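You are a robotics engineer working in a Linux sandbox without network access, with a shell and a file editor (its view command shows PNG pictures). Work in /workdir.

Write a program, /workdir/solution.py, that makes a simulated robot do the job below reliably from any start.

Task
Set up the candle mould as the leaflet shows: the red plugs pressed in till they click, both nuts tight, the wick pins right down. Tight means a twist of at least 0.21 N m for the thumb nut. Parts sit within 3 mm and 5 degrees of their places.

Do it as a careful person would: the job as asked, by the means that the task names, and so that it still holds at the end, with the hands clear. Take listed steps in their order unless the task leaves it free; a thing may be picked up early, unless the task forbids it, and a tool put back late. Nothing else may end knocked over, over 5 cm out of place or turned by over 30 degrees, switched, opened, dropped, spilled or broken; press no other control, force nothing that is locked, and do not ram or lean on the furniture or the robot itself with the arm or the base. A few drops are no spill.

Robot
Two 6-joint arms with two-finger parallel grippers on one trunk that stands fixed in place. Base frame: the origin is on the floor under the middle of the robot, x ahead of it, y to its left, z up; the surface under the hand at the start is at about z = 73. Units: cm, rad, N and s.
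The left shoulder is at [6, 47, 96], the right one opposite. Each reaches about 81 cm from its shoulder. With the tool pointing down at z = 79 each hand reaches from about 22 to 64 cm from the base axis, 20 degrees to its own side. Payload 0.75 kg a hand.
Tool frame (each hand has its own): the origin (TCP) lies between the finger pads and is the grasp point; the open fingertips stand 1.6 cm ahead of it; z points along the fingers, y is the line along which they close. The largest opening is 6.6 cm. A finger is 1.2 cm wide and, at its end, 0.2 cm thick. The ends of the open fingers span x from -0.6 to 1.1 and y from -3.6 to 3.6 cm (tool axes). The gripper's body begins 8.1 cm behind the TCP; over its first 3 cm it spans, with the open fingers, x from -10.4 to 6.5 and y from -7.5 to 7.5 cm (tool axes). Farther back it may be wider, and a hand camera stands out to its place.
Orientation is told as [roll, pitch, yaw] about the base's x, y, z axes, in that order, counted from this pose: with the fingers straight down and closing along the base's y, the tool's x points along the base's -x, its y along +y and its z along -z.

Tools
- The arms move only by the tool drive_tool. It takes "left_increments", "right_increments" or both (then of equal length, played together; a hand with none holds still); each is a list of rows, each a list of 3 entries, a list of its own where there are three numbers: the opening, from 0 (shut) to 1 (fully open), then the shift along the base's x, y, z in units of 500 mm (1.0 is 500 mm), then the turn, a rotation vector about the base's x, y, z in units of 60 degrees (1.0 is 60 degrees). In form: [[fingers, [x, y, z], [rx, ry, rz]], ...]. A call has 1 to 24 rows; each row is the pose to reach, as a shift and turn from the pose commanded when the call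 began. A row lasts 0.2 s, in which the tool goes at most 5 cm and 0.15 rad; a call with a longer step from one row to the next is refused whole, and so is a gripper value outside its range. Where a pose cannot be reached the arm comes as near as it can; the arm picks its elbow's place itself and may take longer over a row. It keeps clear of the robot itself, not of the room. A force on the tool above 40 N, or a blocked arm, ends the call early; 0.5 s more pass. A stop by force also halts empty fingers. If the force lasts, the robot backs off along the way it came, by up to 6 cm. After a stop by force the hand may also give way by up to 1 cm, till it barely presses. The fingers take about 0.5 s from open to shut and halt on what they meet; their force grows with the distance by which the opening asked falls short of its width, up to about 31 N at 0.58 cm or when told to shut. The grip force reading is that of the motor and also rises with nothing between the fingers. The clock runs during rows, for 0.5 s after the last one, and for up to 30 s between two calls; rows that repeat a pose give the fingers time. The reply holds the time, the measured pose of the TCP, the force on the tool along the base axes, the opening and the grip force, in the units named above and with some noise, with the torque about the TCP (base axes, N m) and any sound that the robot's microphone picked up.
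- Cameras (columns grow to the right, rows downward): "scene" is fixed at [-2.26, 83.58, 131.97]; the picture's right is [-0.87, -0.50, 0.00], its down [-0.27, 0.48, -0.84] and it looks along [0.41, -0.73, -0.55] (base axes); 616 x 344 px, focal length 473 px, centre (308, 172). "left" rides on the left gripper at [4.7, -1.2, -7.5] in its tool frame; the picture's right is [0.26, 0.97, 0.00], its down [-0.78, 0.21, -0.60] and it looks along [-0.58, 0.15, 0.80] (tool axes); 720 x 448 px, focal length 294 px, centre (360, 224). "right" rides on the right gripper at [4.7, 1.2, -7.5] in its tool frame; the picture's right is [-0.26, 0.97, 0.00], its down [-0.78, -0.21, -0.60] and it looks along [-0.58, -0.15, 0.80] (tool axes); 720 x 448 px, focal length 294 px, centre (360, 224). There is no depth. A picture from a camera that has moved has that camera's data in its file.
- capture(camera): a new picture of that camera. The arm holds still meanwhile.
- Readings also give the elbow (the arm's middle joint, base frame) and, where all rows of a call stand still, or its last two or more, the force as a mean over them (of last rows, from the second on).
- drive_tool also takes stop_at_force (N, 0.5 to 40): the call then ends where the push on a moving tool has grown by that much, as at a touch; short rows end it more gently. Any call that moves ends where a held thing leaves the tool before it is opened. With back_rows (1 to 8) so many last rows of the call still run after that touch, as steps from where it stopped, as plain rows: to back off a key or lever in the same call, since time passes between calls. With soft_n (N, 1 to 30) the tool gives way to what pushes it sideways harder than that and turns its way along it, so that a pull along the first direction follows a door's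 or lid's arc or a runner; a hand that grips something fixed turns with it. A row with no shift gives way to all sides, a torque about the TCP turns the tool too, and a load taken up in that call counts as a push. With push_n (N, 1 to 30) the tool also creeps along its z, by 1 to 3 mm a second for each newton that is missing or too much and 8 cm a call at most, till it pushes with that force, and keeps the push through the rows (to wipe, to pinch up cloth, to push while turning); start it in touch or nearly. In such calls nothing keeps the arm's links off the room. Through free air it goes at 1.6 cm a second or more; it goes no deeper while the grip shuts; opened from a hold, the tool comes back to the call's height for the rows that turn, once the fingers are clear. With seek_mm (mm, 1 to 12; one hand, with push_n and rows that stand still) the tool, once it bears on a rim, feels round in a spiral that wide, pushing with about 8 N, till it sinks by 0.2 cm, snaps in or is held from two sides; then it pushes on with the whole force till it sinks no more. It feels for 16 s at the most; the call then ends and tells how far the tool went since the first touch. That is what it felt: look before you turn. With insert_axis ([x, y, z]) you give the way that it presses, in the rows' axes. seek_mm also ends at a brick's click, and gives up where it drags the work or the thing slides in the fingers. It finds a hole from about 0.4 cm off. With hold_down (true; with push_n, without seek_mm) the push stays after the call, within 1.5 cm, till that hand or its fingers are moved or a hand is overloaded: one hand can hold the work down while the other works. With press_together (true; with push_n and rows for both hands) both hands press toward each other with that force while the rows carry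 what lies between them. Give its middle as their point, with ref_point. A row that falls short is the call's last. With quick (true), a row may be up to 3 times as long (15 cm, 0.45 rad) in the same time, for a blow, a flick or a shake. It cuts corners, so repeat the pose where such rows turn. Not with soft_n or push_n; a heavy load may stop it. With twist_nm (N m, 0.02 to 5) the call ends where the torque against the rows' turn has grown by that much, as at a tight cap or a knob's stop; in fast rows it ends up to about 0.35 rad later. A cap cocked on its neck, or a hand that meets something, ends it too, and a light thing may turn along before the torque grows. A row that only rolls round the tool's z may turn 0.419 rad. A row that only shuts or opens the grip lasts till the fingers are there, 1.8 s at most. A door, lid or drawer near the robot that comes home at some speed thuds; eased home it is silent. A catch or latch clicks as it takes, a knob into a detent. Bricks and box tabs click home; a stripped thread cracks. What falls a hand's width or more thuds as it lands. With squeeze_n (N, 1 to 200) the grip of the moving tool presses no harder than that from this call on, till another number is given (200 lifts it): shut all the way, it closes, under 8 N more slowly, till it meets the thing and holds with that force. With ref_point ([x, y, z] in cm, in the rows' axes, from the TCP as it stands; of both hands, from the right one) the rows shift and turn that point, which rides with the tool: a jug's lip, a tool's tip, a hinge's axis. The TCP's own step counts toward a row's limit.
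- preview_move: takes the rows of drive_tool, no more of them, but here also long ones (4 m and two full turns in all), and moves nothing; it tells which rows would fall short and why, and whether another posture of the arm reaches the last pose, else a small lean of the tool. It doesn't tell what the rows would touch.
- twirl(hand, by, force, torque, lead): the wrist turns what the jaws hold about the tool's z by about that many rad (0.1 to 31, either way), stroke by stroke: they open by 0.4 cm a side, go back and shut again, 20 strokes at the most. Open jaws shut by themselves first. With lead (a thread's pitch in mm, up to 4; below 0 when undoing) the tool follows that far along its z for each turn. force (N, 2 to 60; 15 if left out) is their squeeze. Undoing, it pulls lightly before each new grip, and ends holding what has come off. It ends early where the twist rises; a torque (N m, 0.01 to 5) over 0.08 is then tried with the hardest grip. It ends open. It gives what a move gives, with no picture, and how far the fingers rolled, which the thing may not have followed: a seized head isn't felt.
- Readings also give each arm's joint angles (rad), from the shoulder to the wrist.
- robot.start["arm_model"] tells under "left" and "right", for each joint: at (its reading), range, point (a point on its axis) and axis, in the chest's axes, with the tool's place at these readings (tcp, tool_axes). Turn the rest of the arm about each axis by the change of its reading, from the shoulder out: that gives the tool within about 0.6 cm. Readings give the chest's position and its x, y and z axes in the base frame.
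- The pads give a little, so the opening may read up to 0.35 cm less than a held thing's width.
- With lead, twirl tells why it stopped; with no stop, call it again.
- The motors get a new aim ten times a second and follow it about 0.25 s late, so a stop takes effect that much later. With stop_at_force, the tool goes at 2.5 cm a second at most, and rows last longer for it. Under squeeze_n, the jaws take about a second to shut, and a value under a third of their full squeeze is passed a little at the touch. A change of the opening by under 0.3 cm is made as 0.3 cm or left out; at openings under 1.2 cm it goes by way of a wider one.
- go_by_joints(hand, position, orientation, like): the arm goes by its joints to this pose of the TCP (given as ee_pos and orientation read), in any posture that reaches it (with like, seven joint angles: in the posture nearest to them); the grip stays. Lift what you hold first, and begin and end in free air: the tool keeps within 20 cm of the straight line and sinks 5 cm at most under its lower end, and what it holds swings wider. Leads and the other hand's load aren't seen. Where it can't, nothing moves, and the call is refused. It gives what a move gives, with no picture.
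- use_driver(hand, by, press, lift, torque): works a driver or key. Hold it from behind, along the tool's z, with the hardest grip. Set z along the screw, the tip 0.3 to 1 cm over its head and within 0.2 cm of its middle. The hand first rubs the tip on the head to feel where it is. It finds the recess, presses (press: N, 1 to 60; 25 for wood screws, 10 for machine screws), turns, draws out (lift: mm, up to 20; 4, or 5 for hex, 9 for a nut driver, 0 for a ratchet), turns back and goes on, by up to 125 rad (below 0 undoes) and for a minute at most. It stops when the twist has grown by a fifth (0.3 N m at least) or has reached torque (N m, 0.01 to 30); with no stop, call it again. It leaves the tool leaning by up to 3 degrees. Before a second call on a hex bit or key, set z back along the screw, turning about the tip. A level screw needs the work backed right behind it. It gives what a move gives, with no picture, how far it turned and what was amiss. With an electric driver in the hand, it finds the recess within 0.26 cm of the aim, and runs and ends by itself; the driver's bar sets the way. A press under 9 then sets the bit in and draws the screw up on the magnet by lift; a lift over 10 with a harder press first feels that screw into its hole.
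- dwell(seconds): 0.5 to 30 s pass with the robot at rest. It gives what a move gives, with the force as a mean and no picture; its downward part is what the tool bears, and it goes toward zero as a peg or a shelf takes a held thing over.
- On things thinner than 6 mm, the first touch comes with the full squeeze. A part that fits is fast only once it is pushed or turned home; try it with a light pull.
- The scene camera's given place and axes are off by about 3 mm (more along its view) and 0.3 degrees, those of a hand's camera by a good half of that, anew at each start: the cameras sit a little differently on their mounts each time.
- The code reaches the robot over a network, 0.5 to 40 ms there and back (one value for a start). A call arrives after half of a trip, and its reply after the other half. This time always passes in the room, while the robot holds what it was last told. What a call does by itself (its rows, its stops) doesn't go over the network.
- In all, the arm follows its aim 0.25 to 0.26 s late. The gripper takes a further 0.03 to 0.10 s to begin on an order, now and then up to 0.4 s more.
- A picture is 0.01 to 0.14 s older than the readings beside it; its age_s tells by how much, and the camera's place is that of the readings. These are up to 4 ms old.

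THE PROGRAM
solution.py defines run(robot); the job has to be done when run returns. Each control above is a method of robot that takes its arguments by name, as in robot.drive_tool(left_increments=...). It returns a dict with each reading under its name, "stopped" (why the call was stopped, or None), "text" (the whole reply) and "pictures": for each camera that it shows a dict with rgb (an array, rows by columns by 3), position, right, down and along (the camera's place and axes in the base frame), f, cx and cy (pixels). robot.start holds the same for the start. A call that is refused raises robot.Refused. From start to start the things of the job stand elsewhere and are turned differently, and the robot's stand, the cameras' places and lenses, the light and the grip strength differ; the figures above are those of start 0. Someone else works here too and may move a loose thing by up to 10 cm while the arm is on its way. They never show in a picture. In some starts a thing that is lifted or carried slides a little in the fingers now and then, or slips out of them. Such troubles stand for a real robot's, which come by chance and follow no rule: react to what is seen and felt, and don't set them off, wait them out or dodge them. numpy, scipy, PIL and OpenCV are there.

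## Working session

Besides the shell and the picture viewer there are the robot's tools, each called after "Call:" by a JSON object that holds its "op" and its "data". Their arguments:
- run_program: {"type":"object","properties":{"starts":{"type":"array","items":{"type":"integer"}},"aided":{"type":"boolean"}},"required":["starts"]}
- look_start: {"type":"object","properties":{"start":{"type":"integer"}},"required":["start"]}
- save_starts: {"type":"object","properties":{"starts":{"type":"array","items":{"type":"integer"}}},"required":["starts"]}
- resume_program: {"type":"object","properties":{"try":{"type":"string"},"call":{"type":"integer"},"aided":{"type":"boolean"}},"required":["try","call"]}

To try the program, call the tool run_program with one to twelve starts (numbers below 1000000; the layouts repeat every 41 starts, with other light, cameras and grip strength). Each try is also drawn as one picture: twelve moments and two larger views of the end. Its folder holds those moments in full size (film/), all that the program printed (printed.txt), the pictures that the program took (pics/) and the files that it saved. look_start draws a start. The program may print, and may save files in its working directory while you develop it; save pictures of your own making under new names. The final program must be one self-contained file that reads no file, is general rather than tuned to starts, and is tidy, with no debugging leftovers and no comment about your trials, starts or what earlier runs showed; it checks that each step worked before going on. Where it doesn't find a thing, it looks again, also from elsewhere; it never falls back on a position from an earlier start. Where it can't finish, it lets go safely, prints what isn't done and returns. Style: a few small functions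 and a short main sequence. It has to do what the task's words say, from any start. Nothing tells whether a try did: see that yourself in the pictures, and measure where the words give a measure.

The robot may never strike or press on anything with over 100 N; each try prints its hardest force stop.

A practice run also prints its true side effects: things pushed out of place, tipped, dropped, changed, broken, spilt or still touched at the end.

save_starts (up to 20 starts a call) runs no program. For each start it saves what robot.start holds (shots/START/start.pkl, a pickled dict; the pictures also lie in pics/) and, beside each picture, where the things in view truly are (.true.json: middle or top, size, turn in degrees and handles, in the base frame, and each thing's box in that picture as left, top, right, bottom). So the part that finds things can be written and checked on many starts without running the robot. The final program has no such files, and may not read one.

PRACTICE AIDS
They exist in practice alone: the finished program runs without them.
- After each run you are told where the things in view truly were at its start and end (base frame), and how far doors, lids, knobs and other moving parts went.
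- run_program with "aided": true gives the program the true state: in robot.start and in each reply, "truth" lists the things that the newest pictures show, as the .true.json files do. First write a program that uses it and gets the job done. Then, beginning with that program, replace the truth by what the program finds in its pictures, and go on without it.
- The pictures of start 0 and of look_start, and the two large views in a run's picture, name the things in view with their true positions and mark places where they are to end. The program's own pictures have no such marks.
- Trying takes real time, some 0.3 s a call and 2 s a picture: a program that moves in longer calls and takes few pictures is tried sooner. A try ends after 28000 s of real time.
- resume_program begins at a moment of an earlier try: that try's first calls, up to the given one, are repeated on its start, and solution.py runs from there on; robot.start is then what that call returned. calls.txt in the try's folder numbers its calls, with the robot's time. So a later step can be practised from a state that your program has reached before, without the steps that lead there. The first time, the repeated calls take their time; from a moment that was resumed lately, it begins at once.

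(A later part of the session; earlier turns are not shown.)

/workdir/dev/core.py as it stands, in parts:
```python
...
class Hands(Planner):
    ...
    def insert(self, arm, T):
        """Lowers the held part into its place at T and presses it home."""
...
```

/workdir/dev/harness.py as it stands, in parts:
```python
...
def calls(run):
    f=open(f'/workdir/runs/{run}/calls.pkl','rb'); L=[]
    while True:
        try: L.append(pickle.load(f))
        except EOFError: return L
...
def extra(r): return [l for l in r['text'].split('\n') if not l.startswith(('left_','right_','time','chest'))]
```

```bash
cd /workdir; grep -v "^          \[" runs/023_start12/log.txt | cut -c1-200
```

```text
  pick nut [-15.6  11.4   0.1] right tilt 20 0 hd 58 moved [-0.02 -0.01 -0.04] 0.89 65 to [  0.  -11.8  14.4] hd 32 cost 0.1 t 662.1
       settle [1.6, 1.6]
    width 2.72 19.5 off [ 0.08 -0.02  0.19]
    in hand [ 0.  -0.  -0.4] [-0.   0.6 -0. ] [0.64, 0.66] 43 base [(1.0, 17)] [-0.  0.  0.]
         true-est [-0.5 -0.4  0.1] 99.0 1
       settle [1.0, 0.9]
      probe [ 0.06  0.03 14.56] [-0.1  0.   0.1] [0.5, 0.2, 0.0] 2.72 
      down [-0.01  0.04 14.52] [0.  0.2 0. ] [-1.0, -0.6, -0.5] 2.72 
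      4 [ 0.03  0.03 14.44] [-0.1  0.1  0.1] [0.3, 0.6, 3.6] 2.72 
    check [ 0.2 -0.1 -0.4] [0.2 0.4 0. ] 0.8 65
         true-est [0.  0.  0.2] 99.0 0
  pick nut [15.9 27.7  0. ] left tilt 42 0 hd -20 moved [ 0.13  0.01 -0.07] 0.8 65 to [ 0.  11.8 14.4] hd -39 cost 0.9 t 698.9
       settle [0.3]
    width 2.72 19.8 off [0.48 0.   0.18]
    in hand [0.3 0.2 0.8] [ 0.  -0.6 -0.1] [0.75, 0.79] 46 base [(0.33, 3)] [-0.  0.  0.]
         true-est [-1.6  0.9  0.5] 31.0 0
       settle [3.4, 0.5]
      probe [ 0.06 -0.09 14.75] [-0.  -0.4  0. ] [2.3, -1.1, 0.2] 2.72 
      down [ 0.06 -0.09 14.73] [-0.4 -0.5  0.3] [2.5, -1.4, -0.9] 2.72 
      4 [ 0.06 -0.07 14.7 ] [-0.1 -0.5  0.1] [4.3, -3.8, 1.9] 2.72 
      8 [ 0.09 -0.06 14.41] [-0.1 -0.4  0.2] [6.9, -4.8, 2.6] 2.72 
    check [ 0.3  0.2 -0.2] [ 0.2  0.8 -0. ] 0.77 65
         true-est [0.  0.  0.2] 29.0 0
== checkpoint on call 381 t 724.9 {'cpu': (0, 2), 'drive_tool': (32, 88), 'capture': (6, 7)}
  screw left 35 120 {('l', 20): 66, ('l', 28): 108, ('l', 35): 120, ('l', 42): 126}
       settle [1.2]
   plan 5 15 0.15 3.85
      turned 744.6 [ 0.01  0.08 -0.02] -96 F [-5.8, 2.2, -0.9] T [-0.02, -0.09, 0.06] 2.72 15.7  [([55.2, 6.8, 88.2], -74.0), ([55.2, -16.8, 88.2], 99.0)]
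      turned 761.8 [-0.03 -0.01 -0.01] -96 F [-2.8, 0.9, -0.6] T [0.0, -0.08, 0.09] 2.94 12.6  [([55.2, 6.8, 88.1], 173.0), ([55.2, -16.8, 88.2], 99.0)]
      turned 779.2 [-0.01  0.01 -0.08] -96 F [-4.4, 3.1, -0.4] T [0.09, -0.06, 0.08] 2.72 16.4  [([55.2, 6.8, 88.1], 62.0), ([55.2, -16.8, 88.2], 99.0)]
      turned 797.1 [-0.   -0.08 -0.09] -96 F [-5.1, 2.7, -1.0] T [-0.06, -0.03, 0.03] 2.94 13.0  [([55.2, 6.8, 88.0], -53.0), ([55.2, -16.8, 88.2], 99.0)]
      turned 814.8 [-0.04 -0.1  -0.11] -96 F [-3.1, 1.4, -0.7] T [-0.03, -0.1, 0.1] 2.72 14.9  [([55.2, 6.8, 88.0], -164.0), ([55.2, -16.8, 88.2], 99.0)]
      turned 832.4 [-0.01 -0.09 -0.04] -96 F [-4.0, 1.6, -0.3] T [-0.05, -0.07, 0.09] 2.94 12.2  [([55.2, 6.8, 88.0], 83.0), ([55.2, -16.8, 88.2], 99.0)]
      turned 852.0 [ 0.   -0.05  0.  ] -96 F [-7.8, 5.1, 1.1] T [-0.06, -0.09, 0.07] 2.74 12.8  [([55.2, 6.8, 87.9], -28.0), ([55.2, -16.8, 88.2], 99.0)]
      turned 869.9 [-0.01 -0.09  0.01] -96 F [-4.2, 1.5, -0.8] T [-0.01, -0.01, 0.03] 2.94 12.8  [([55.2, 6.8, 87.9], -142.0), ([55.2, -16.8, 88.2], 99.0)]
      turned 890.0 [-0.01 -0.09  0.  ] -96 F [-6.1, 3.1, -0.2] T [-0.05, -0.2, 0.08] 2.74 16.0  [([55.2, 6.8, 87.8], 106.0), ([55.2, -16.8, 88.2], 99.0)]
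      turned 907.4 [-0.   -0.12 -0.05] -96 F [-5.6, 3.0, -0.5] T [0.06, -0.07, 0.05] 2.94 12.3  [([55.2, 6.8, 87.8], -7.0), ([55.2, -16.8, 88.2], 99.0)]
      turned 927.7 [-0.01 -0.08  0.01] -96 F [-5.6, 2.1, -0.5] T [-0.03, -0.14, 0.07] 2.74 12.6  [([55.2, 6.8, 87.8], -118.0), ([55.2, -16.8, 88.2], 99.0)]
      turned 944.8 [-0.02 -0.16 -0.01] -96 F [-4.1, 2.0, -0.2] T [0.06, -0.04, 0.1] 2.94 12.4  [([55.2, 6.8, 87.7], 128.0), ([55.2, -16.8, 88.2], 99.0)]
      turned 963.6 [ 0.   -0.11 -0.02] -96 F [-8.0, 4.5, 0.4] T [0.07, -0.18, 0.08] 2.72 15.7  [([55.2, 6.8, 87.7], 16.0), ([55.2, -16.8, 88.2], 99.0)]
      turned 980.7 [-0.   -0.18  0.06] -96 F [-5.1, 3.0, 0.9] T [0.08, 0.01, 0.06] 2.94 12.7  [([55.2, 6.8, 87.7], -98.0), ([55.2, -16.8, 88.2], 99.0)]
      turned 998.9 [-0.   -0.22 -0.03] -96 F [-7.0, 3.2, -0.3] T [-0.06, -0.1, 0.04] 2.74 14.9  [([55.2, 6.8, 87.6], 151.0), ([55.2, -16.8, 88.2], 99.0)]
      turned 1014.2 [-0.   -0.28 -0.  ] -84 F [-3.8, 0.9, 0.5] T [0.03, -0.04, 0.08] 2.72 15.6  [([55.2, 6.8, 87.6], 73.0), ([55.2, -16.8, 88.2], 99.0)]
    check [ 0.6 -0.7  0.1] [0.5 0.8 0. ] 0.82 46
         true-est [0.  0.  1.2] 73.0 0
== checkpoint A call 498 t 1020.3 {'cpu': (0, 5), 'drive_tool': (132, 559), 'capture': (23, 25)}
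  screw right 10 192 {('r', 10): 192, ('r', 20): 180, ('r', 28): 180, ('r', 35): 180, ('r', 42): 180}
       settle [0.9]
   plan 8 15 0.15 3.85
      turned 1047.4 [ 0.09 -0.11  0.1 ] -61 F [-2.1, -1.6, -0.3] T [-0.04, 0.08, 0.05] 2.72 15.8  [([55.2, 6.8, 87.6], 73.0), ([55.2, -16.8, 88.1], -84.0)]
      turned 1063.8 [ 0.12 -0.11 -0.01] -61 F [2.9, 0.5, 1.4] T [-0.07, 0.12, 0.08] 2.72 14.6  [([55.2, 6.8, 87.6], 73.0), ([55.2, -16.8, 88.1], 97.0)]
      turned 1080.2 [ 0.09 -0.08  0.04] -61 F [-0.7, -2.0, -0.5] T [-0.06, 0.07, 0.03] 2.72 14.5  [([55.2, 6.8, 87.6], 73.0), ([55.2, -16.8, 88.0], -84.0)]
      turned 1096.6 [ 0.09 -0.14 -0.2 ] -61 F [-2.2, -1.7, -0.4] T [0.09, -0.03, 0.06] 2.72 14.7  [([55.2, 6.8, 87.6], 73.0), ([55.2, -16.8, 87.9], 97.0)]
      turned 1113.1 [ 0.06 -0.05 -0.16] -61 F [-1.9, -2.8, -0.8] T [0.04, -0.12, 0.03] 2.72 15.8  [([55.2, 6.8, 87.6], 73.0), ([55.2, -16.8, 87.9], -84.0)]
      turned 1129.5 [ 0.09 -0.08 -0.11] -61 F [-4.5, -2.7, -0.8] T [0.13, -0.18, 0.06] 2.72 15.1  [([55.2, 6.8, 87.6], 73.0), ([55.2, -16.8, 87.8], 96.0)]
      turned 1145.9 [ 0.14 -0.17 -0.21] -62 F [-2.7, -1.9, 0.2] T [0.04, -0.13, 0.01] 2.72 14.7  [([55.2, 6.8, 87.6], 73.0), ([55.2, -16.8, 87.8], -84.0)]
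      turned 1162.8 [ 0.05 -0.1  -0.21] -61 F [-3.6, -2.6, -0.4] T [0.12, -0.11, 0.07] 2.72 14.7  [([55.2, 6.8, 87.6], 73.0), ([55.2, -16.8, 87.7], 96.0)]
      turned 1179.2 [ 0.11 -0.13 -0.  ] -61 F [-2.5, -2.5, 0.8] T [-0.07, 0.03, 0.05] 2.72 14.4  [([55.2, 6.8, 87.6], 73.0), ([55.2, -16.8, 87.6], -84.0)]
      turned 1195.7 [ 0.06 -0.1  -0.11] -61 F [-2.7, -3.0, -0.7] T [0.1, -0.13, 0.08] 2.72 14.2  [([55.2, 6.8, 87.6], 73.0), ([55.2, -16.8, 87.6], 97.0)]
      turned 1213.5 [ 0.08 -0.12 -0.15] -61 F [-3.8, -2.9, 0.4] T [0.16, -0.14, 0.07] 2.72 14.2  [([55.2, 6.8, 87.6], 73.0), ([55.2, -16.8, 87.5], -84.0)]
      turned 1231.0 [ 0.14 -0.23 -0.2 ] -61 F [4.1, 2.1, 4.1] T [-0.03, 0.15, 0.06] 2.72 14.9  [([55.2, 6.8, 87.6], 73.0), ([55.2, -16.8, 87.4], 96.0)]
    STOP ["right joints allow a turn about the tool's z of: [2.618, -3.316]", 'heard: pop', 'stopped in row 16 (right hand): the torque grew by the amount asked; the commanded pose is now the measured
      STOP after 108 1247.9 [ 0.13  0.08 -0.03] 18 F [2.7, 2.0, -0.3] T [-0.12, 0.05, 0.0] 2.72 15.5  pop [([55.2, 6.8, 87.6], 73.0), ([55.2, -16.8, 87.4], -3.0)]
   plan 0.5 200 0.25 1
    STOP ["right joints allow a turn about the tool's z of: [1.396, -4.538]", 'stopped in row 6 (right hand): the held thing left the tool; the commanded pose is now the measured one']
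      STOP after 174 1281.5 [ 1.37 -1.63  0.33] -52 F [2.3, 1.7, -0.4] T [-0.05, 0.01, 0.02] 0.0 23.4  pop pop [([55.2, 6.8, 87.6], 76.0), ([55.2, -16.8, 87.4], -106.0)]
    check [ 0.4  0.1 -2.4] [-0.   0.5  0. ] 0.87 45
         true-est [ 0.   0.  -0.8] -106.0 0
== checkpoint B call 606 t 1287.3 {'cpu': (0, 8), 'drive_tool': (223, 1037), 'capture': (38, 40), 'go_by_joints': (2, 4)}
  screw left 35 120 {('l', 20): 66, ('l', 28): 108, ('l', 35): 120, ('l', 42): 126}
       settle [2.6, 1.1]
   plan 3 200 0.15 2
      turned 1323.9 [-0.02 -0.18 -0.07] -95 F [-4.3, 0.2, -0.5] T [0.06, 0.06, 0.12] 2.69 33.0  [([55.2, 6.8, 87.6], -28.0), ([55.2, -16.8, 87.4], -106.0)]
    STOP ["left joints allow a turn about the tool's z of: [4.189, -1.745]", 'stopped in row 6 (left hand): the torque grew by the amount asked; the commanded pose is now the measured one']
      STOP after 6 1336.3 [-0.02 -0.03 -0.06] 11 F [0.4, 2.0, -5.4] T [-0.16, -0.13, -0.06] 2.88 33.2  [([55.2, 6.8, 87.6], -34.0), ([55.2, -16.8, 87.4], -106.0)]
   plan 0.5 200 0.25 1
      turned 1366.5 [ 0.03  0.16 -0.02] -95 F [-3.4, 1.9, 0.4] T [0.01, 0.04, 0.12] 2.86 32.7  [([55.2, 6.8, 87.5], -150.0), ([55.2, -16.8, 87.4], -105.0)]
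      turned 1391.6 [-0.1   0.16 -0.08] -71 F [-2.4, 1.1, -0.4] T [0.04, 0.01, 0.17] 2.86 32.8  [([55.2, 6.8, 87.5], 144.0), ([55.2, -16.8, 87.4], -104.0)]
   plan 0.2 200 0.25 1
      turned 1416.5 [-0.11  0.14  0.01] -71 F [-3.5, 2.5, -0.4] T [-0.11, -0.17, 0.16] 2.69 27.9  [([55.2, 6.8, 87.5], 88.0), ([55.2, -16.8, 87.4], -103.0)]
    check [ 0.9 -0.4 -1.1] [ 0.8  0.6 -0. ] 0.76 44
         true-est [0.  0.  0.2] 88.0 0
== checkpoint A2 call 654 t 1423.2 {'cpu': (0, 9), 'drive_tool': (264, 1391), 'capture': (44, 47), 'go_by_joints': (3, 6)}
  screw right 10 192 {('r', 10): 192, ('r', 20): 180, ('r', 28): 180, ('r', 35): 180, ('r', 42): 180}
       settle [0.6]
   plan 0.5 200 0.25 1
    STOP ["right joints allow a turn about the tool's z of: [4.189, -1.92]", 'stopped in row 17 (right hand): the torque grew by the amount asked; the commanded pose is now the measured one']
      STOP after 30 1447.1 [-0.03  0.13 -0.1 ] 95 F [2.2, 1.6, 0.7] T [-0.09, 0.19, 0.11] 2.69 33.0  pop pop [([55.2, 6.8, 87.5], 88.0), ([55.2, -16.8, 87.4], -106.0)]
   plan 0.2 200 0.25 1
    STOP ["right joints allow a turn about the tool's z of: [3.316, -2.618]", 'stopped in row 13 (right hand): the torque grew by the amount asked; the commanded pose is now the measured one']
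      STOP after 18 1455.2 [-0.03  0.01 -0.04] 51 F [0.4, 1.5, -0.9] T [-0.11, -0.16, 0.14] 2.69 33.2  pop pop [([55.2, 6.8, 87.5], 88.0), ([55.2, -16.8, 87.4], -106.0)]
   plan 0.3 200 0.3 1
    STOP ["right joints allow a turn about the tool's z of: [4.014, -1.92]", 'heard: pop', 'stopped in row 3 (right hand): the torque grew by the amount asked; the commanded pose is now the measured o
      STOP after 0 1461.2 [-0.    0.02 -0.03] 88 F [1.8, 1.6, -0.8] T [-0.11, -0.1, 0.17] 2.77 32.8  pop pop snap pop [([55.2, 6.8, 87.5], 88.0), ([55.2, -16.8, 87.4], -108.0)]
    check [ 0.4  0.1 -2. ] [0.2 0.4 0. ] 0.88 46
         true-est [ 0.   0.  -0.8] -108.0 0
== checkpoint nut call 680 t 1466.5 {'cpu': (0, 10), 'drive_tool': (283, 1476), 'capture': (48, 52), 'go_by_joints': (6, 16)}
  pick pin [  8.  -29.6   0.5] right tilt 50 0 hd 48 moved [-0.04 -0.01 -0.02] 0.93 27 to [0.  7.5 2.6] hd 45 cost 1.3 t 1473.0
       settle [2.1, 1.7, 0.6]
    width 1.26 33.1 off [ 0.19 -0.07  0.23]
    in hand [ 1.5 -0.5 -0.2] [-0.1 -0.6 -0. ] [0.77, 0.77] 60 base [(0.0, 0), (0.89, 31)] [-0. -0.  0.]
         true-est [-0.2  0.6 -0.1] -93.0 1
       settle [1.8, 1.4, 1.4, 3.2, 0.8]
      probe [ 0.13 -0.03 13.01] [-0.2 -0.3  0.1] [0.3, 0.4, 0.2] 1.26 
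      down [ 0.26 -0.01  2.85] [-0.3 -0.5  0.1] [0.1, 0.9, 0.6] 1.26 
      5 [ 0.13 -0.01  2.57] [-0.2 -0.3  0.1] [-1.4, -2.1, 7.5] 1.26 
    check [ 0.3 -0.2  0. ] [ 0.3  0.7 -0. ] 1.0 8
         true-est [ 1.  0. -0.] -93.0 0
  pick pin [  8.  -19.4   0.5] right tilt 42 0 hd -2 moved [ 0.06 -0.01 -0.01] 0.86 29 to [0.  2.5 2.6] hd 30 cost 0.9 t 1523.3
       settle [1.7, 1.1]
    width 1.23 33.2 off [0.32 0.05 0.25]
    in hand [ 1.8  1.  -0.6] [ 0.6 -0.8  0. ] [0.82, 0.83] 62 base [(0.0, 0), (0.83, 16)] [-0. -0.  0.]
         true-est [-0.2  0.   0.6] -56.0 1
       settle [1.5, 0.6]
      probe [ 0.12 -0.05 13.15] [-0.2 -0.2 -0.2] [-0.4, 1.7, 0.3] 1.26 
      down [ 0.15 -0.07  2.76] [-0.3 -0.2 -0.3] [0.6, 0.3, 0.3] 1.26 
      5 [ 0.11 -0.06  2.57] [-0.1 -0.1 -0.5] [-1.2, -1.6, 8.8] 1.26 
    check [ 0.3 -0.1  0. ] [ 0.2  0.6 -0. ] 1.0 8
         true-est [ 0.  0. -0.] -56.0 0
  pick pin [  8.  -22.8   0.5] right tilt 35 0 hd -5 moved [ 0.02 -0.06 -0.  ] 0.78 29 to [ 0.  -2.5  2.6] hd 39 cost 0.5 t 1562.3
       settle [1.8, 0.2]
    width 1.26 33.4 off [0.16 0.03 0.24]
    in hand [ 1.4  1.  -0.1] [ 0.6 -0.7 -0. ] [0.78, 0.78] 66 base [(0.0, 0), (0.62, 16)] [-0. -0.  0.]
         true-est [0.1 0.5 0.5] -45.0 1
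       settle [1.1, 0.5]
      probe [-0.04 -0.02 12.78] [-0.1  0.1 -0. ] [0.0, 0.5, 0.5] 1.26 
      down [ 0.01 -0.09  2.62] [-0.3 -0.1  0.1] [0.3, 0.3, 0.9] 1.26 
      5 [-0.01 -0.05  2.59] [-0.1 -0.1  0.1] [-1.3, -1.2, 7.1] 1.26 
    check [ 0.2 -0.1  0. ] [ 0.   0.5 -0. ] 1.0 8
         true-est [ 0.  0. -0.] -45.0 0
  pick pin [  8.  -26.2   0.5] right tilt 28 0 hd 15 moved [-0.01 -0.01 -0.01] 0.85 27 to [ 0.  -7.5  2.6] hd 35 cost 0.5 t 1602.5
       settle [1.0]
    width 1.23 32.7 off [ 0.12 -0.07  0.15]
    in hand [ 1.5 -0.2  0.3] [ 0.  -0.7  0. ] [0.81, 0.82] 68 base [(0.0, 0), (0.62, 16)] [-0. -0.  0.]
         true-est [ 0.8 -0.1  0.4] -69.0 1
       settle [2.2, 1.7, 1.4, 1.2, 1.6, 1.4]
      probe [-0.06 -0.08 12.76] [ 0.   0.3 -0.3] [0.8, 1.4, 0.7] 1.26 
      down [ 0.07 -0.    2.61] [-0.   0.2 -0.3] [-0.9, -0.2, 3.8] 1.26 
      5 [0.18 0.06 2.6 ] [-0.1 -0.2 -0.1] [-0.8, 1.0, 9.8] 1.26 
    check [ 0.5 -0.   0. ] [ 0.2  1.1 -0. ] 1.0 8
         true-est [ 2.  1. -0.] -69.0 0
== checkpoint pin call 770 t 1643.3 {'cpu': (0, 17), 'drive_tool': (357, 1824), 'capture': (64, 69), 'go_by_joints': (6, 16)}
```

View /workdir/runs/023_start12/film.png

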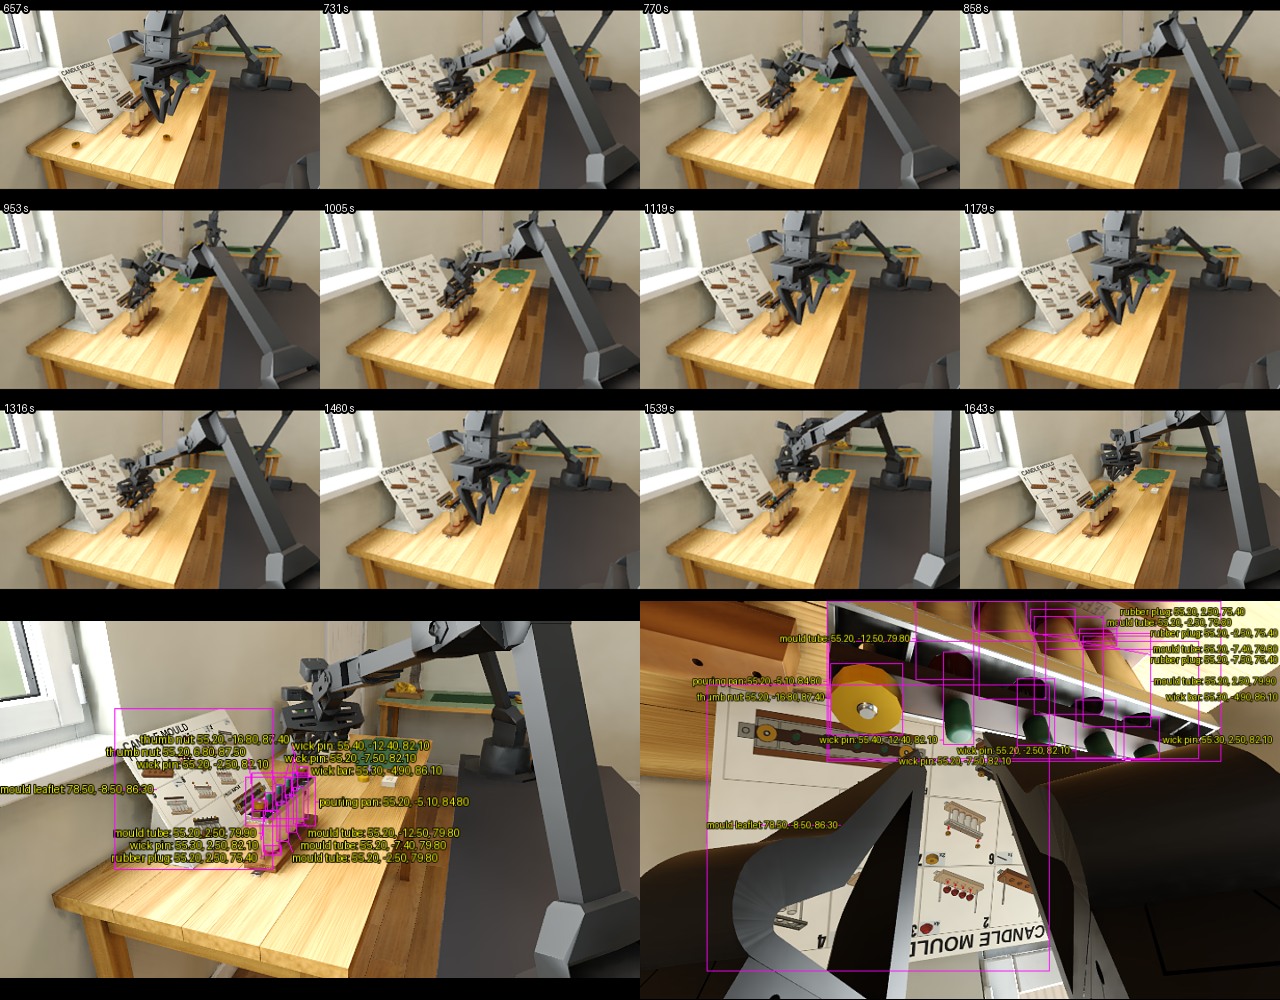

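```bash
cd /workdir; python3 - <<'E'
import sys; sys.path.insert(0,'dev')
from harness import *
L=calls('023_start12')
for i,(n,k,r) in enumerate(L):
    if 1229<r.get('time_s',0)<1467 and n!='capture':
        h='right' if 'right_increments' in k or k.get('hand')=='right' else 'left'
        print(i+343,n[:5],h[0],{a[:6]:(len(b) if isinstance(b,list) else b) for a,b in k.items() if a not in('position','orientation','like','hand')},r['time_s'],r.get(h+'_ft_torque'),r[h+'_contact_force'],r[h+'_grip_width'],[l[:60] for l in extra(r) if 'allow' not in l])
    if n=='capture' and 1229<L[i-1][2].get('time_s',0)<1467:
        print('      ',[(t['name'][:3]+t['name'][-4:],t['centre'],t['yaw'],t['tilt']) for t in r['truth'] if t['name'] in('rubber plug',)])
E
```

```text
583 drive r {'right_': 22, 'twist_': 0.15} 1229.3 [0.14, -0.08, 0.03] [-0.1, 0.3, -0.1] 2.72 []
584 drive r {'right_': 6, 'twist_': 0.15} 1231.0 [-0.03, 0.15, 0.06] [4.1, 2.1, 4.1] 2.72 []
       [('rubplug', [55.2, 2.5, 75.4], -4.0, 0), ('rubplug', [55.2, -7.5, 75.4], -166.0, 0), ('rubplug', [55.2, -12.5, 75.4], -165.0, 0)]
586 drive r {'right_': 1} 1232.0 [0.01, -0.03, 0.0] [-2.3, -1.5, 0.4] 5.21 []
587 drive r {'right_': 22} 1237.0 [-0.01, 0.01, -0.07] [-4.0, -2.1, 0.6] 5.21 []
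588 drive r {'right_': 6} 1238.7 [0.01, -0.01, -0.07] [-3.8, -2.9, -0.1] 5.21 []
589 drive r {'right_': 1, 'squeez': 15} 1240.6 [-0.13, 0.02, -0.02] [0.5, -0.2, 5.5] 2.74 []
590 drive r {'right_': 22, 'twist_': 0.15} 1247.2 [0.06, -0.05, -0.07] [0.7, 0.4, -3.5] 2.72 ['heard: pop', 'stopped in row 16 (right hand): the torque grew by the amoun']
591 go_by r {} 1247.9 [-0.12, 0.05, 0.0] [2.7, 2.0, -0.3] 2.72 ['heard: snap']
       [('rubplug', [55.2, 2.5, 75.4], -4.0, 0), ('rubplug', [55.2, -2.5, 75.4], -139.0, 0), ('rubplug', [55.2, -7.5, 75.4], -166.0, 0), ('rubplug', [55.2, -12.5, 75.4], -165.0, 0)]
593 drive r {'right_': 1} 1248.9 [-0.03, 0.02, 0.0] [2.0, 1.7, -0.1] 5.21 []
594 drive r {'right_': 17} 1252.8 [0.03, -0.01, -0.05] [-4.0, -2.0, -0.4] 5.21 []
595 drive r {'right_': 1, 'squeez': 200} 1254.3 [-0.2, 0.17, -0.08] [0.0, 0.7, 2.9] 2.86 []
596 drive r {'right_': 22, 'twist_': 0.25} 1261.8 [0.08, 0.22, 0.21] [9.0, 5.6, -0.8] 2.69 []
597 drive r {'right_': 22, 'twist_': 0.25} 1268.7 [0.02, 0.1, 0.23] [9.1, 4.5, -1.1] 2.69 ['heard: pop']
598 drive r {'right_': 22, 'twist_': 0.25} 1273.6 [0.18, -0.14, 0.31] [-0.1, -2.2, -0.2] 2.74 []
599 drive r {'right_': 22, 'twist_': 0.25} 1279.0 [0.1, -0.25, 0.28] [2.8, -1.8, 0.1] 2.63 []
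600 drive r {'right_': 9, 'twist_': 0.25} 1280.7 [-0.04, 0.02, -0.03] [-3.7, -2.5, 0.3] 0.0 ['stopped in row 6 (right hand): the held thing left the tool;']
601 go_by r {} 1281.5 [-0.05, 0.01, 0.02] [2.3, 1.7, -0.4] 0.0 []
       [('rubplug', [55.2, 2.5, 75.4], -4.0, 0), ('rubplug', [55.2, -7.5, 75.4], -166.0, 0), ('rubplug', [55.2, -12.5, 75.4], -165.0, 0)]
603 drive r {'right_': 1} 1282.5 [0.0, 0.0, -0.06] [1.7, 0.1, -0.8] 5.21 []
604 drive r {'right_': 14} 1285.8 [0.01, 0.03, -0.05] [3.6, 2.7, -1.0] 5.21 []
605 drive r {'right_': 5} 1287.3 [0.03, 0.0, 0.02] [1.2, 0.2, -1.6] 5.21 []
       [('rubplug', [55.2, 2.5, 75.4], -4.0, 0), ('rubplug', [55.2, -2.5, 75.4], -139.0, 0), ('rubplug', [55.2, -7.5, 75.4], -166.0, 0), ('rubplug', [55.2, -12.5, 75.4], -165.0, 0)]
607 drive r {'right_': 22} 1292.6 [0.0, -0.05, -0.01] [0.5, 0.2, 1.0] 5.21 []
608 drive r {'right_': 1} 1293.3 [-0.02, 0.01, -0.04] [2.0, 0.3, 1.0] 5.21 []
609 drive l {'left_i': 19} 1297.7 [0.03, 0.04, 0.01] [-0.9, 1.6, 1.1] 5.21 []
610 drive l {'left_i': 8} 1299.8 [0.03, 0.01, -0.02] [-2.8, 3.0, -0.1] 5.21 []
611 drive l {'left_i': 7} 1301.8 [0.03, 0.04, 0.01] [0.2, -0.9, 1.4] 5.21 []
612 drive l {'left_i': 8} 1303.9 [0.0, 0.01, -0.04] [0.4, -1.0, 0.6] 5.21 []
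613 drive l {'left_i': 18} 1308.1 [-0.02, 0.0, -0.04] [-3.5, 4.7, 0.4] 5.21 []
614 drive l {'left_i': 1, 'squeez': 200} 1309.2 [0.07, 0.12, -0.03] [-1.1, -0.9, 4.8] 2.8 []
615 drive l {'left_i': 22, 'twist_': 0.15} 1316.2 [-0.16, -0.04, 0.08] [4.9, -4.8, -1.7] 2.69 []
616 drive l {'left_i': 22, 'twist_': 0.15} 1321.2 [-0.06, -0.08, 0.13] [-2.3, 0.9, -0.9] 2.69 []
617 drive l {'left_i': 11, 'twist_': 0.15} 1323.9 [0.06, 0.06, 0.12] [-4.3, 0.2, -0.5] 2.69 []
       [('rubplug', [55.2, 2.5, 75.4], -4.0, 0), ('rubplug', [55.2, -2.5, 75.4], -139.0, 0), ('rubplug', [55.2, -7.5, 75.4], -166.0, 0), ('rubplug', [55.2, -12.5, 75.4], -165.0, 0)]
619 drive l {'left_i': 1} 1324.9 [0.0, 0.0, 0.04] [-5.0, 2.6, -0.4] 5.18 []
620 drive l {'left_i': 22} 1329.9 [-0.04, -0.01, -0.05] [-3.0, 3.8, 0.0] 5.18 []
621 drive l {'left_i': 8} 1332.0 [-0.02, 0.0, -0.05] [-3.5, 4.7, -1.5] 5.18 []
622 drive l {'left_i': 1, 'squeez': 200} 1333.5 [-0.22, -0.04, -0.09] [-3.8, 5.3, -0.4] 2.88 []
623 drive l {'left_i': 22, 'twist_': 0.15} 1335.5 [-0.12, -0.02, -0.09] [0.4, -0.8, -0.1] 2.88 ['stopped in row 6 (left hand): the torque grew by the amount ']
624 go_by l {} 1336.3 [-0.16, -0.13, -0.06] [0.4, 2.0, -5.4] 2.88 []
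       [('rubplug', [55.2, 2.5, 75.4], -4.0, 0), ('rubplug', [55.2, -2.5, 75.4], -139.0, 0), ('rubplug', [55.2, -7.5, 75.4], -166.0, 0), ('rubplug', [55.2, -12.5, 75.4], -165.0, 0)]
626 drive l {'left_i': 1} 1338.1 [0.0, 0.03, 0.0] [1.1, -1.0, -0.6] 5.18 []
627 drive l {'left_i': 5} 1339.7 [-0.01, -0.01, -0.02] [-3.6, 4.2, -0.4] 5.18 []
628 drive l {'left_i': 1, 'squeez': 200} 1340.6 [-0.16, -0.02, -0.01] [-1.4, 2.6, -0.1] 2.86 []
629 drive l {'left_i': 22, 'twist_': 0.25} 1347.3 [0.14, 0.06, 0.13] [1.6, -2.5, 0.1] 2.86 []
630 drive l {'left_i': 22, 'twist_': 0.25} 1352.3 [0.13, -0.01, 0.14] [0.7, -2.1, -0.3] 2.86 []
631 drive l {'left_i': 22, 'twist_': 0.25} 1357.2 [-0.02, -0.11, 0.11] [-3.2, 1.8, 0.5] 2.86 []
632 drive l {'left_i': 22, 'twist_': 0.25} 1362.2 [-0.04, -0.04, 0.08] [-3.1, 1.7, 0.0] 2.86 []
633 drive l {'left_i': 19, 'twist_': 0.25} 1366.5 [0.01, 0.04, 0.12] [-3.4, 1.9, 0.4] 2.86 []
       [('rubplug', [55.2, 2.5, 75.4], -4.0, 0), ('rubplug', [55.2, -2.5, 75.4], -139.0, 0), ('rubplug', [55.2, -7.5, 75.4], -166.0, 0), ('rubplug', [55.2, -12.5, 75.4], -165.0, 0)]
635 drive l {'left_i': 1} 1367.5 [0.03, -0.02, 0.03] [-3.9, 2.6, 0.1] 5.24 []
636 drive l {'left_i': 22} 1372.5 [-0.01, 0.0, 0.0] [-2.9, 2.2, -0.1] 5.24 []
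637 drive l {'left_i': 2} 1373.4 [0.0, -0.01, -0.02] [-3.1, 2.8, 0.1] 5.24 []
638 drive l {'left_i': 1, 'squeez': 200} 1374.3 [0.2, -0.07, 0.13] [-2.4, 1.6, 0.5] 2.86 []
639 drive l {'left_i': 22, 'twist_': 0.25} 1382.2 [-0.1, 0.03, 0.16] [2.7, -2.6, -1.9] 2.86 []
640 drive l {'left_i': 22, 'twist_': 0.25} 1387.1 [-0.08, -0.04, 0.1] [-3.9, 2.5, 0.5] 2.86 []
641 drive l {'left_i': 20, 'twist_': 0.25} 1391.6 [0.04, 0.01, 0.17] [-2.4, 1.1, -0.4] 2.86 []
       [('rubplug', [55.2, 2.5, 75.4], -4.0, 0), ('rubplug', [55.2, -2.5, 75.4], -139.0, 0), ('rubplug', [55.2, -7.5, 75.4], -166.0, 0), ('rubplug', [55.2, -12.5, 75.4], -165.0, 0)]
643 drive l {'left_i': 1} 1392.6 [0.01, 0.01, 0.04] [-3.9, 1.6, 0.2] 5.24 []
644 drive l {'left_i': 20} 1397.2 [0.01, 0.03, -0.01] [-2.9, 3.0, 0.3] 5.24 []
645 drive l {'left_i': 1, 'squeez': 200} 1398.7 [-0.14, -0.01, -0.06] [-2.5, 3.0, -0.3] 2.86 []
646 drive l {'left_i': 22, 'twist_': 0.25} 1405.3 [-0.11, 0.03, 0.17] [1.7, -2.1, 0.2] 2.69 []
647 drive l {'left_i': 22, 'twist_': 0.25} 1410.2 [-0.06, -0.09, 0.19] [-3.3, 2.0, 0.2] 2.69 []
648 drive l {'left_i': 22, 'twist_': 0.25} 1415.6 [0.12, -0.05, 0.26] [-3.0, 1.5, 1.3] 2.69 []
649 drive l {'left_i': 2, 'twist_': 0.25} 1416.5 [-0.11, -0.17, 0.16] [-3.5, 2.5, -0.4] 2.69 []
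       [('rubplug', [55.2, 2.5, 75.4], -4.0, 0), ('rubplug', [55.2, -2.5, 75.4], -139.0, 0), ('rubplug', [55.2, -7.5, 75.4], -166.0, 0), ('rubplug', [55.2, -12.5, 75.4], -165.0, 0)]
651 drive l {'left_i': 1} 1418.3 [0.03, -0.02, 0.03] [0.2, 1.0, 0.2] 5.21 []
652 drive l {'left_i': 10} 1420.9 [-0.01, 0.05, -0.01] [3.6, -2.3, -0.8] 5.21 []
653 drive l {'left_i': 9} 1423.2 [-0.05, -0.01, -0.03] [2.8, -2.8, -0.7] 5.21 []
       [('rubplug', [55.2, 2.5, 75.4], -4.0, 0), ('rubplug', [55.2, -2.5, 75.4], -139.0, 0), ('rubplug', [55.2, -7.5, 75.4], -166.0, 0), ('rubplug', [55.2, -12.5, 75.4], -165.0, 0)]
655 drive l {'left_i': 19} 1428.0 [-0.01, -0.03, -0.02] [1.1, -0.5, -0.4] 5.21 []
656 drive r {'right_': 22} 1432.9 [-0.05, 0.03, 0.01] [-4.5, -1.8, -0.2] 5.21 []
657 drive r {'right_': 1} 1433.7 [-0.01, 0.0, 0.03] [-3.5, -2.3, -0.2] 5.21 []
658 drive r {'right_': 5} 1435.2 [0.0, 0.04, 0.03] [0.3, 0.2, 0.5] 5.21 []
659 drive r {'right_': 7} 1437.2 [-0.01, 0.05, 0.02] [-0.6, -0.1, 0.1] 5.21 []
660 drive r {'right_': 15} 1440.7 [0.03, -0.07, -0.03] [-5.2, -1.8, -1.3] 5.21 []
661 drive r {'right_': 1, 'squeez': 200} 1442.2 [-0.06, 0.18, 0.07] [2.8, 2.0, 4.2] 2.88 []
662 drive r {'right_': 22, 'twist_': 0.25} 1446.3 [0.08, 0.0, -0.22] [-1.1, -1.7, -2.7] 2.69 ['stopped in row 17 (right hand): the torque grew by the amoun']
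663 go_by r {} 1447.1 [-0.09, 0.19, 0.11] [2.2, 1.6, 0.7] 2.69 []
       [('rubplug', [55.2, 2.5, 75.4], -4.0, 0), ('rubplug', [55.2, -2.5, 75.4], -139.0, 0), ('rubplug', [55.2, -7.5, 75.4], -166.0, 0), ('rubplug', [55.2, -12.5, 75.4], -165.0, 0)]
665 drive r {'right_': 1} 1448.0 [-0.05, 0.04, -0.04] [2.2, 1.0, 0.2] 5.18 []
666 drive r {'right_': 6} 1449.8 [0.01, 0.03, 0.03] [4.5, 2.5, -0.8] 5.18 []
667 drive r {'right_': 1, 'squeez': 200} 1450.9 [0.01, -0.1, 0.06] [2.8, 1.5, 0.2] 2.88 []
668 drive r {'right_': 22, 'twist_': 0.25} 1454.5 [-0.1, 0.01, -0.25] [1.7, 0.5, 0.1] 2.69 ['stopped in row 13 (right hand): the torque grew by the amoun']
669 go_by r {} 1455.2 [-0.11, -0.16, 0.14] [0.4, 1.5, -0.9] 2.69 []
       [('rubplug', [55.2, 2.5, 75.4], -4.0, 0), ('rubplug', [55.2, -2.5, 75.4], -139.0, 0), ('rubplug', [55.2, -7.5, 75.4], -166.0, 0), ('rubplug', [55.2, -12.5, 75.4], -165.0, 0)]
671 drive r {'right_': 1} 1456.2 [-0.04, 0.01, 0.0] [3.4, 1.7, 1.5] 5.21 []
672 drive r {'right_': 8} 1458.3 [-0.03, -0.03, -0.02] [-3.4, -2.8, -0.8] 5.21 []
673 drive r {'right_': 1, 'squeez': 200} 1459.3 [-0.11, -0.19, 0.06] [-3.6, -0.9, 3.5] 2.8 ['heard: snap']
674 drive r {'right_': 22, 'twist_': 0.3} 1460.4 [0.06, -0.04, 0.01] [-2.4, -1.5, -3.4] 2.77 ['heard: pop', 'stopped in row 3 (right hand): the torque grew by the amount']
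675 go_by r {} 1461.2 [-0.11, -0.1, 0.17] [1.8, 1.6, -0.8] 2.77 []
       [('rubplug', [55.2, 2.5, 75.4], -4.0, 0), ('rubplug', [55.2, -2.5, 75.4], -139.0, 0), ('rubplug', [55.2, -7.5, 75.4], -166.0, 0), ('rubplug', [55.2, -12.5, 75.4], -165.0, 0)]
677 drive r {'right_': 1} 1462.2 [-0.04, 0.01, 0.0] [3.3, 1.4, 0.9] 5.18 []
678 drive r {'right_': 11} 1464.9 [0.04, -0.03, 0.06] [-0.5, 0.3, 0.0] 5.18 []
679 drive r {'right_': 5} 1466.5 [0.01, -0.03, 0.02] [0.4, -0.5, -0.2] 5.18 []
       [('rubplug', [55.2, 2.5, 75.4], -4.0, 0), ('rubplug', [55.2, -2.5, 75.4], -139.0, 0), ('rubplug', [55.2, -7.5, 75.4], -166.0, 0), ('rubplug', [55.2, -12.5, 75.4], -165.0, 0)]
```

```bash
cd /workdir/dev; export OMP_NUM_THREADS=1 OPENBLAS_NUM_THREADS=1; ls ../shots | wc -l; (python3 plan.py "range(0,41,2)" > /tmp/pa.txt 2>&1 &) ; timeout 570 python3 plan.py "range(1,41,2)" > /tmp/pb.txt 2>&1; sleep 5; cat /tmp/pa.txt /tmp/pb.txt | grep -v "made up" | sort -n | cut -c1-330
```

```text
43
0 (50, 10) 33s plL28(0.7) plL10(0.2) plL10(0.7) plL35(1.3) tuL10(0.7) tuR50(1.4) tuR50(1.5) tuR35(1.3) paL10(0.1) !NOROUTEbring baL42s-8->-12,2(3.7) baL20(0.1) nuL28(0.7) nuL0(0.0) piR42(2.1) piL35(0.8) piR66(1.9) piR50(1.3) piR66(1.8)
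1 (50, -10) 20s plR28(0.8) plR20(0.6) plL10->-12,10(0.0) plR10(0.0) plL0->-12,10(0.1) plR28(0.5) tuR28(0.2) tuR10(0.1) tuR10(0.3) tuR0(0.4) paR20(0.1) baR42s-2(0.6) nuL20->-16,10(0.4) nuR0(0.0) nuL28(0.3) piR28(0.7) piR28(0.6) piR20(0.5) piR10(0.3)
2 (45, -5) 18s plR35(1.0) plR10(0.1) plL35(1.3) plL42(1.4) tuR20(1.4) tuR10(0.2) tuR10(0.1) tuR0(0.4) paR10(0.0) baR42s-5(1.2) nuL20->-10,4(0.6) nuR20(0.3) nuL10(0.0) piR35(0.7) piR28(0.6) piR20(0.5) piR10(0.3)
3 (40, -5) 21s plL35(0.9) plL20(0.7) plL10(0.2) plL35(1.4) tuR10(0.4) tuR0(1.2) tuR0(0.1) tuR0(0.2) paL28(0.2) baR42s-8->-8,-26(3.1) baR10(0.0) nuL42(1.4) FAIL no way to bring a nut to its place
4 (50, 5) 38s plL28(0.7) plL20(0.7) plL10(0.4) plL35(1.3) tuL35(0.8) tuR35(1.0) tuR28(1.0) tuR66->0,-22(3.0) tuR20(0.6) paL20(0.3) baR42s-8->-12,-14(3.7) baL28(0.2) nuL42(1.0) nuL10(0.3) piR66(1.9) piR50(1.3) piR42(1.1) piR35(0.9)
5 (50, 0) 99s baR35s-5->-2,-30(1.2) paR0->-14,-10(0.0) plL0->-2,26(0.0) plL0->0,22(0.0) plL10->0,26(0.0) plL0->-16,16(0.0) FAIL a plug is not in its place
6 (45, -10) 20s plR35(1.0) plR42(1.3) plR10(0.5) plL42(1.5) tuR10(0.3) tuR0(0.2) tuR0(0.2) tuR0(0.4) paR0s-11->0,-30(3.0) paR20s-2(0.3) baR0(0.0) nuL20->-10,10(0.4) nuR20(0.3) nuL10(0.4) piR28(0.6) piR20(0.5) piR10(0.4) piR0(0.1)
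7 (50, 5) 20s plL28(0.8) plL20(0.5) plL10(0.4) plL42(1.3) tuL35(0.9) tuR42(1.0) tuR28(0.9) tuR58(2.4) paL28(0.2) baR42s-8(2.5) nuL42(0.9) nuL0(0.0) piR66(1.9) piR50(1.3) piR42(1.1) piR35(0.9)
8 (45, 0) 15s plL28(0.9) plL20(0.7) plL10(0.5) plL35(1.7) tuR28(0.7) tuR20(0.4) tuR10(0.1) tuR0(0.3) paL0->-18,0(2.1) paL20(0.8) baR42s-2(0.9) nuL42(0.9) FAIL no way to bring a nut to its place
9 (45, 10) 19s plL28(0.9) plL0(0.1) plL0(0.1) plL-30(1.5) nuL0->-10,14(0.8) tuL10(0.5) tuR42(1.0) tuR28(0.9) tuR20(0.7) paL0(0.0) !NOROUTEbring baR42s-8(2.5) nuL35(0.8) nuL0(0.0) piR66(2.0) piR50(1.5) piR42(1.0) piR28(0.9)
10 (40, -5) 25s plL35(0.9) plL28(0.8) plL10(0.7) plL35(2.3) tuR10(0.2) tuR10(0.9) tuR10(0.1) tuR0(0.4) paL0s-11->-16,6(3.0) paL0s-11(3.0) baR42s-11->-12,-2(4.4) baR0(0.0) nuL42(1.4) nuL10(0.2) piR28(0.7) piR20(0.5) piR10(0.3) piR0(0.1)
11 (45, 0) 18s plL28(0.6) plL20(0.9) plL10(0.3) plL42(1.3) tuR35(0.8) tuR20(0.7) tuR10(0.0) tuR0(1.3) paL20(0.3) baL42s-8(2.5) nuL42(0.9) nuL0(0.0) piR42(1.0) piR35(0.7) piR28(0.6) piR20(0.3)
12 (55, -5) 28s plL10->-12,16(0.0) plR35(0.9) plL10->-12,16(0.0) plR35(0.8) plL42(2.6) plL42(1.9) tuR35(1.0) tuR28(0.7) tuR20(0.5) tuR66(2.2) paR35(0.7) baR35s-11->-14,-6(4.1) baR42(0.5) nuR20(0.1) nuL42(1.0) piR42(1.4) piR42(0.9) piR35(0.6) piR35(1.0)
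13 (45, 0) 17s plL28(0.8) plL20(0.4) plL10(0.9) plL35(1.6) tuR35(0.8) tuR20(0.7) tuR10(0.0) tuR0(0.3) paR20s-2(1.6) baL42s-5(1.5) nuL42(0.9) nuL10(0.1) piR42(1.0) piR35(0.7) piR28(0.6) piR20(0.3)
14 (50, -5) 22s plL20->-18,-6(0.5) plR28(1.3) plL42(1.1) plL42(1.2) plL42(1.3) nuR35->-18,-6(1.3) tuR28(0.7) tuR20(0.6) tuR10(0.1) tuR0(2.1) paR28(0.2) baR28(0.2) nuR0(0.0) nuL20(0.3) piR42(0.9) piR35(0.7) piR28(0.6) piR20(0.5)
15 (40, 0) 17s plL28(0.7) plL10(0.3) plL0(0.3) plL-30(1.9) nuL10->-16,6(1.6) tuR20(0.4) tuR10(0.3) tuR10(0.2) tuR0(0.2) paL20(0.1) baL42s-5(2.2) nuR20(0.8) nuL0(0.0) piR35(0.8) piR28(0.6) piR20(0.5) piR10(0.1)
16 (50, -15) 20s plR28(0.7) plR0(0.0) plR28(0.5) plL0->-16,14(0.0) plR28(0.7) tuR10(0.5) tuR10(0.2) tuR0(0.3) tuR0(0.5) paR10(0.0) baL42s-8->-16,14(2.5) baR0(0.0) nuL20->-16,14(0.2) nuR0(0.0) nuL35(0.6) piR28(0.6) piR28(0.4) piR20(0.4) piR0(0.2)
17 (50, -5) 30s plR28(0.8) plL42(1.2) plL42(1.2) plL42(1.4) tuR28(0.7) tuR20(1.2) tuR10(0.3) tuR10(0.5) paR20(0.3) baR42s-11->-16,-8(4.1) baR28(0.2) nuR35(2.2) nuL10(0.3) piR42(0.9) piR35(0.7) piR28(0.6) piR20(0.5)
18 (55, 0) 80s tuR10->-12,0(0.0) tuR10->-14,-16(0.0) nuL0->-8,28(0.2) tuR10->-12,-10(0.0) plL20->-12,0(0.1) plR35(1.4) plL35(1.0) plL42(1.2) plL35(1.3) tuL35(0.8) tuR35(1.0) tuR28(0.9) tuR20(1.0) paL42s-5(1.6) baL42s-2(1.2) nuL10->-18,0(0.1) nuR20(0.2) nuL20(0.4) piR66(1.8) piR42(1.5) piR35(1.0) piR35(1.4)
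19 (45, 10) 37s plL28(0.9) plL0(0.2) plL0(0.1) plL35(1.3) tuL0(0.8) tuR42(1.0) tuL28(0.7) tuR20(0.8) paL0(0.0) !NOROUTEbring baR35s-11->-14,12(4.2) baL0(0.0) nuL28(0.7) nuL10(0.1) piR66(2.0) piR50(1.5) piR42(1.0) piR28(0.9)
20 (40, 5) 26s plL28(0.9) plL0(0.1) plL10(1.4) plL-30(1.4) tuR35(0.8) tuR28(0.8) tuR10(0.2) tuR0(0.4) paL10(0.1) baL28s-5(1.7) !NOROUTEbring nuL35(0.7) nuL0(0.0) piR42(1.2) piR35(0.8) piR28(0.6) piR20(0.3)
21 (45, 0) 25s plL28(0.8) plL20(0.7) plL10(0.5) plL42(1.3) tuL35(0.7) tuR20(0.5) tuR10(0.0) tuR0(0.3) paR28(0.4) baR35s-5(1.1) nuL42(0.9) nuL10(0.0) piR42(1.0) piR35(0.7) piR28(0.6) piR20(0.3)
22 (45, -10) 32s plR28(0.9) plR42(1.5) plR10(0.4) plL42(1.5) baR10s-2->-10,-4(1.6) tuR10(0.4) tuR10(0.1) tuR0(0.2) tuR10(0.5) paR0(0.0) baR42s-8(2.5) nuL20->-10,10(0.5) nuR20(0.3) nuL20(0.1) piR28(0.6) piR20(0.5) piR10(0.4) piR0(0.1)
23 (45, 0) 42s plL28(0.7) plL20(0.7) plL10(0.2) plL35(1.4) tuR35(0.8) tuR20(0.4) tuR10(0.2) tuR0(0.3) paL0s-11->-16,14(3.0) paL28(0.2) baR42s-2(1.2) nuL42(0.9) nuL10(0.3) piR42(1.0) piR35(0.7) piR28(0.6) piR20(0.3)
24 (50, 5) 32s plL28(0.8) plL28(0.8) plL10(0.4) plL42(1.3) tuL42(1.3) tuR42(1.0) tuR28(0.9) tuR20(0.8) paL20s-2(0.3) baL20(1.0) nuL42(0.9) nuL28(0.4) piR66(1.9) piR50(1.3) piR42(1.1) piR35(0.9)
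25 (45, 0) 38s plL28(0.8) plL20(0.7) plL10(0.8) plR42(1.3) tuR35(0.8) tuR20(0.7) tuR20(0.2) tuR0(0.3) paL20(0.3) baL42s-11->-14,8(4.2) baL28(0.2) nuL42(0.9) nuL10(0.0) piR42(1.0) piR35(0.7) piR28(0.6) piR20(0.3)
26 (40, 5) 37s plL28(0.9) plL10(0.2) plL10(1.1) plL-30(1.5) nuL0->-14,10(1.1) tuR35(0.8) tuR20(0.6) tuR10(0.3) tuR10(0.3) paL0s-11->-10,28(3.2) paL10(0.1) baR42s-11->-4,-30(4.2) baR35(0.3) nuL35(1.1) nuL0(0.0) piR42(1.2) piR35(0.8) piR28(0.6) piR20(0.3)
27 (45, 0) 21s plL28(0.8) plL20(0.8) plL10(0.6) plL42(1.3) tuR35(0.8) tuR20(0.7) tuR10(1.4) tuR0(0.3) paL28(0.3) baL42s-2(0.6) nuL42(0.9) nuL0(0.1) piR42(1.0) piR35(0.7) piR28(0.6) piR20(0.3)
28 (50, 0) 17s plL42(1.1) plL28(0.8) plL42(1.1) plR42(1.1) tuR42(1.0) tuR28(0.7) tuR20(0.3) FAIL no way to bring a tube to its place
29 (40, 5) 44s plL28(0.9) plL0(0.2) plL-15(1.7) plL35(2.0) tuL10(0.4) tuR20(0.6) tuR10(0.2) tuR0(0.4) paR20s11->-2,-30(3.1) paR28(0.2) baR42s-8->-12,-2(4.4) baL0(0.0) nuL28(0.8) nuL0(0.1) piR42(1.2) piR35(0.8) piR28(0.6) piR20(0.3)
30 (50, 5) 22s plL28(0.7) plL20(0.4) plL10(0.5) plL42(1.3) tuL10(1.2) tuR35(1.0) tuR28(0.9) tuR20(0.9) paL28(0.3) baR35s-8(2.4) FAIL no way to bring a nut to its place
31 (55, -10) 19s plR28(0.7) plL10->-18,18(0.5) plR20(0.6) plL0->-18,18(0.0) plR20(0.1) plL0->-18,18(0.0) plR28(0.2) tuR28(0.5) tuR20(0.5) tuR10(0.2) FAIL no way to bring a tube to its place
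32 (45, 0) 48s plL28(0.7) plL20(0.8) plL10(0.7) plL42(1.3) nuL35->-10,16(1.9) tuR35(0.8) tuR20(0.4) tuR10(0.1) tuR0(0.5) paL20s-2(0.7) baR42s-8->-14,-12(3.7) baR28(0.2) nuL42(0.9) nuL10(0.4) piR42(1.0) piR35(0.7) piR28(0.6) piR20(0.3)
33 (50, -5) 31s plR28(0.9) plL42(1.2) plL42(1.2) plL42(1.3) baR10s-5->-10,6(2.0) tuR28(0.2) tuR20(0.3) tuR10(0.2) tuR0(0.6) paR20(0.3) baL42s-5(1.5) nuL20->-16,4(0.4) nuR0(0.0) nuL20(0.2) piR42(0.9) piR35(0.7) piR28(0.6) piR20(0.5)
34 (40, 5) 33s plL28(0.9) plL20(1.1) plL0(0.1) plL-30(1.4) tuR35(0.8) tuR20(0.6) tuR10(0.4) tuR0(0.4) paR0s11->-12,-6(3.0) paL0(0.0) FAIL no way to bring a bar to its place
35 (45, 5) 30s plL28(0.9) plL10(0.0) plL0(1.1) plL42(1.4) tuR42(1.0) tuL10(0.1) tuR20(0.6) tuR10(0.4) paL20(0.6) baL10(0.0) nuL35(0.8) !NOROUTEbring nuL28(1.6) piR58(1.5) piR42(1.0) piR35(0.8) piR20(0.6)
36 (50, 5) 13s plL28(0.8) plL20(0.2) plL10(0.4) plL35(1.3) tuR50(1.4) tuR42(1.0) tuR28(0.7) FAIL no way to bring a tube to its place
```

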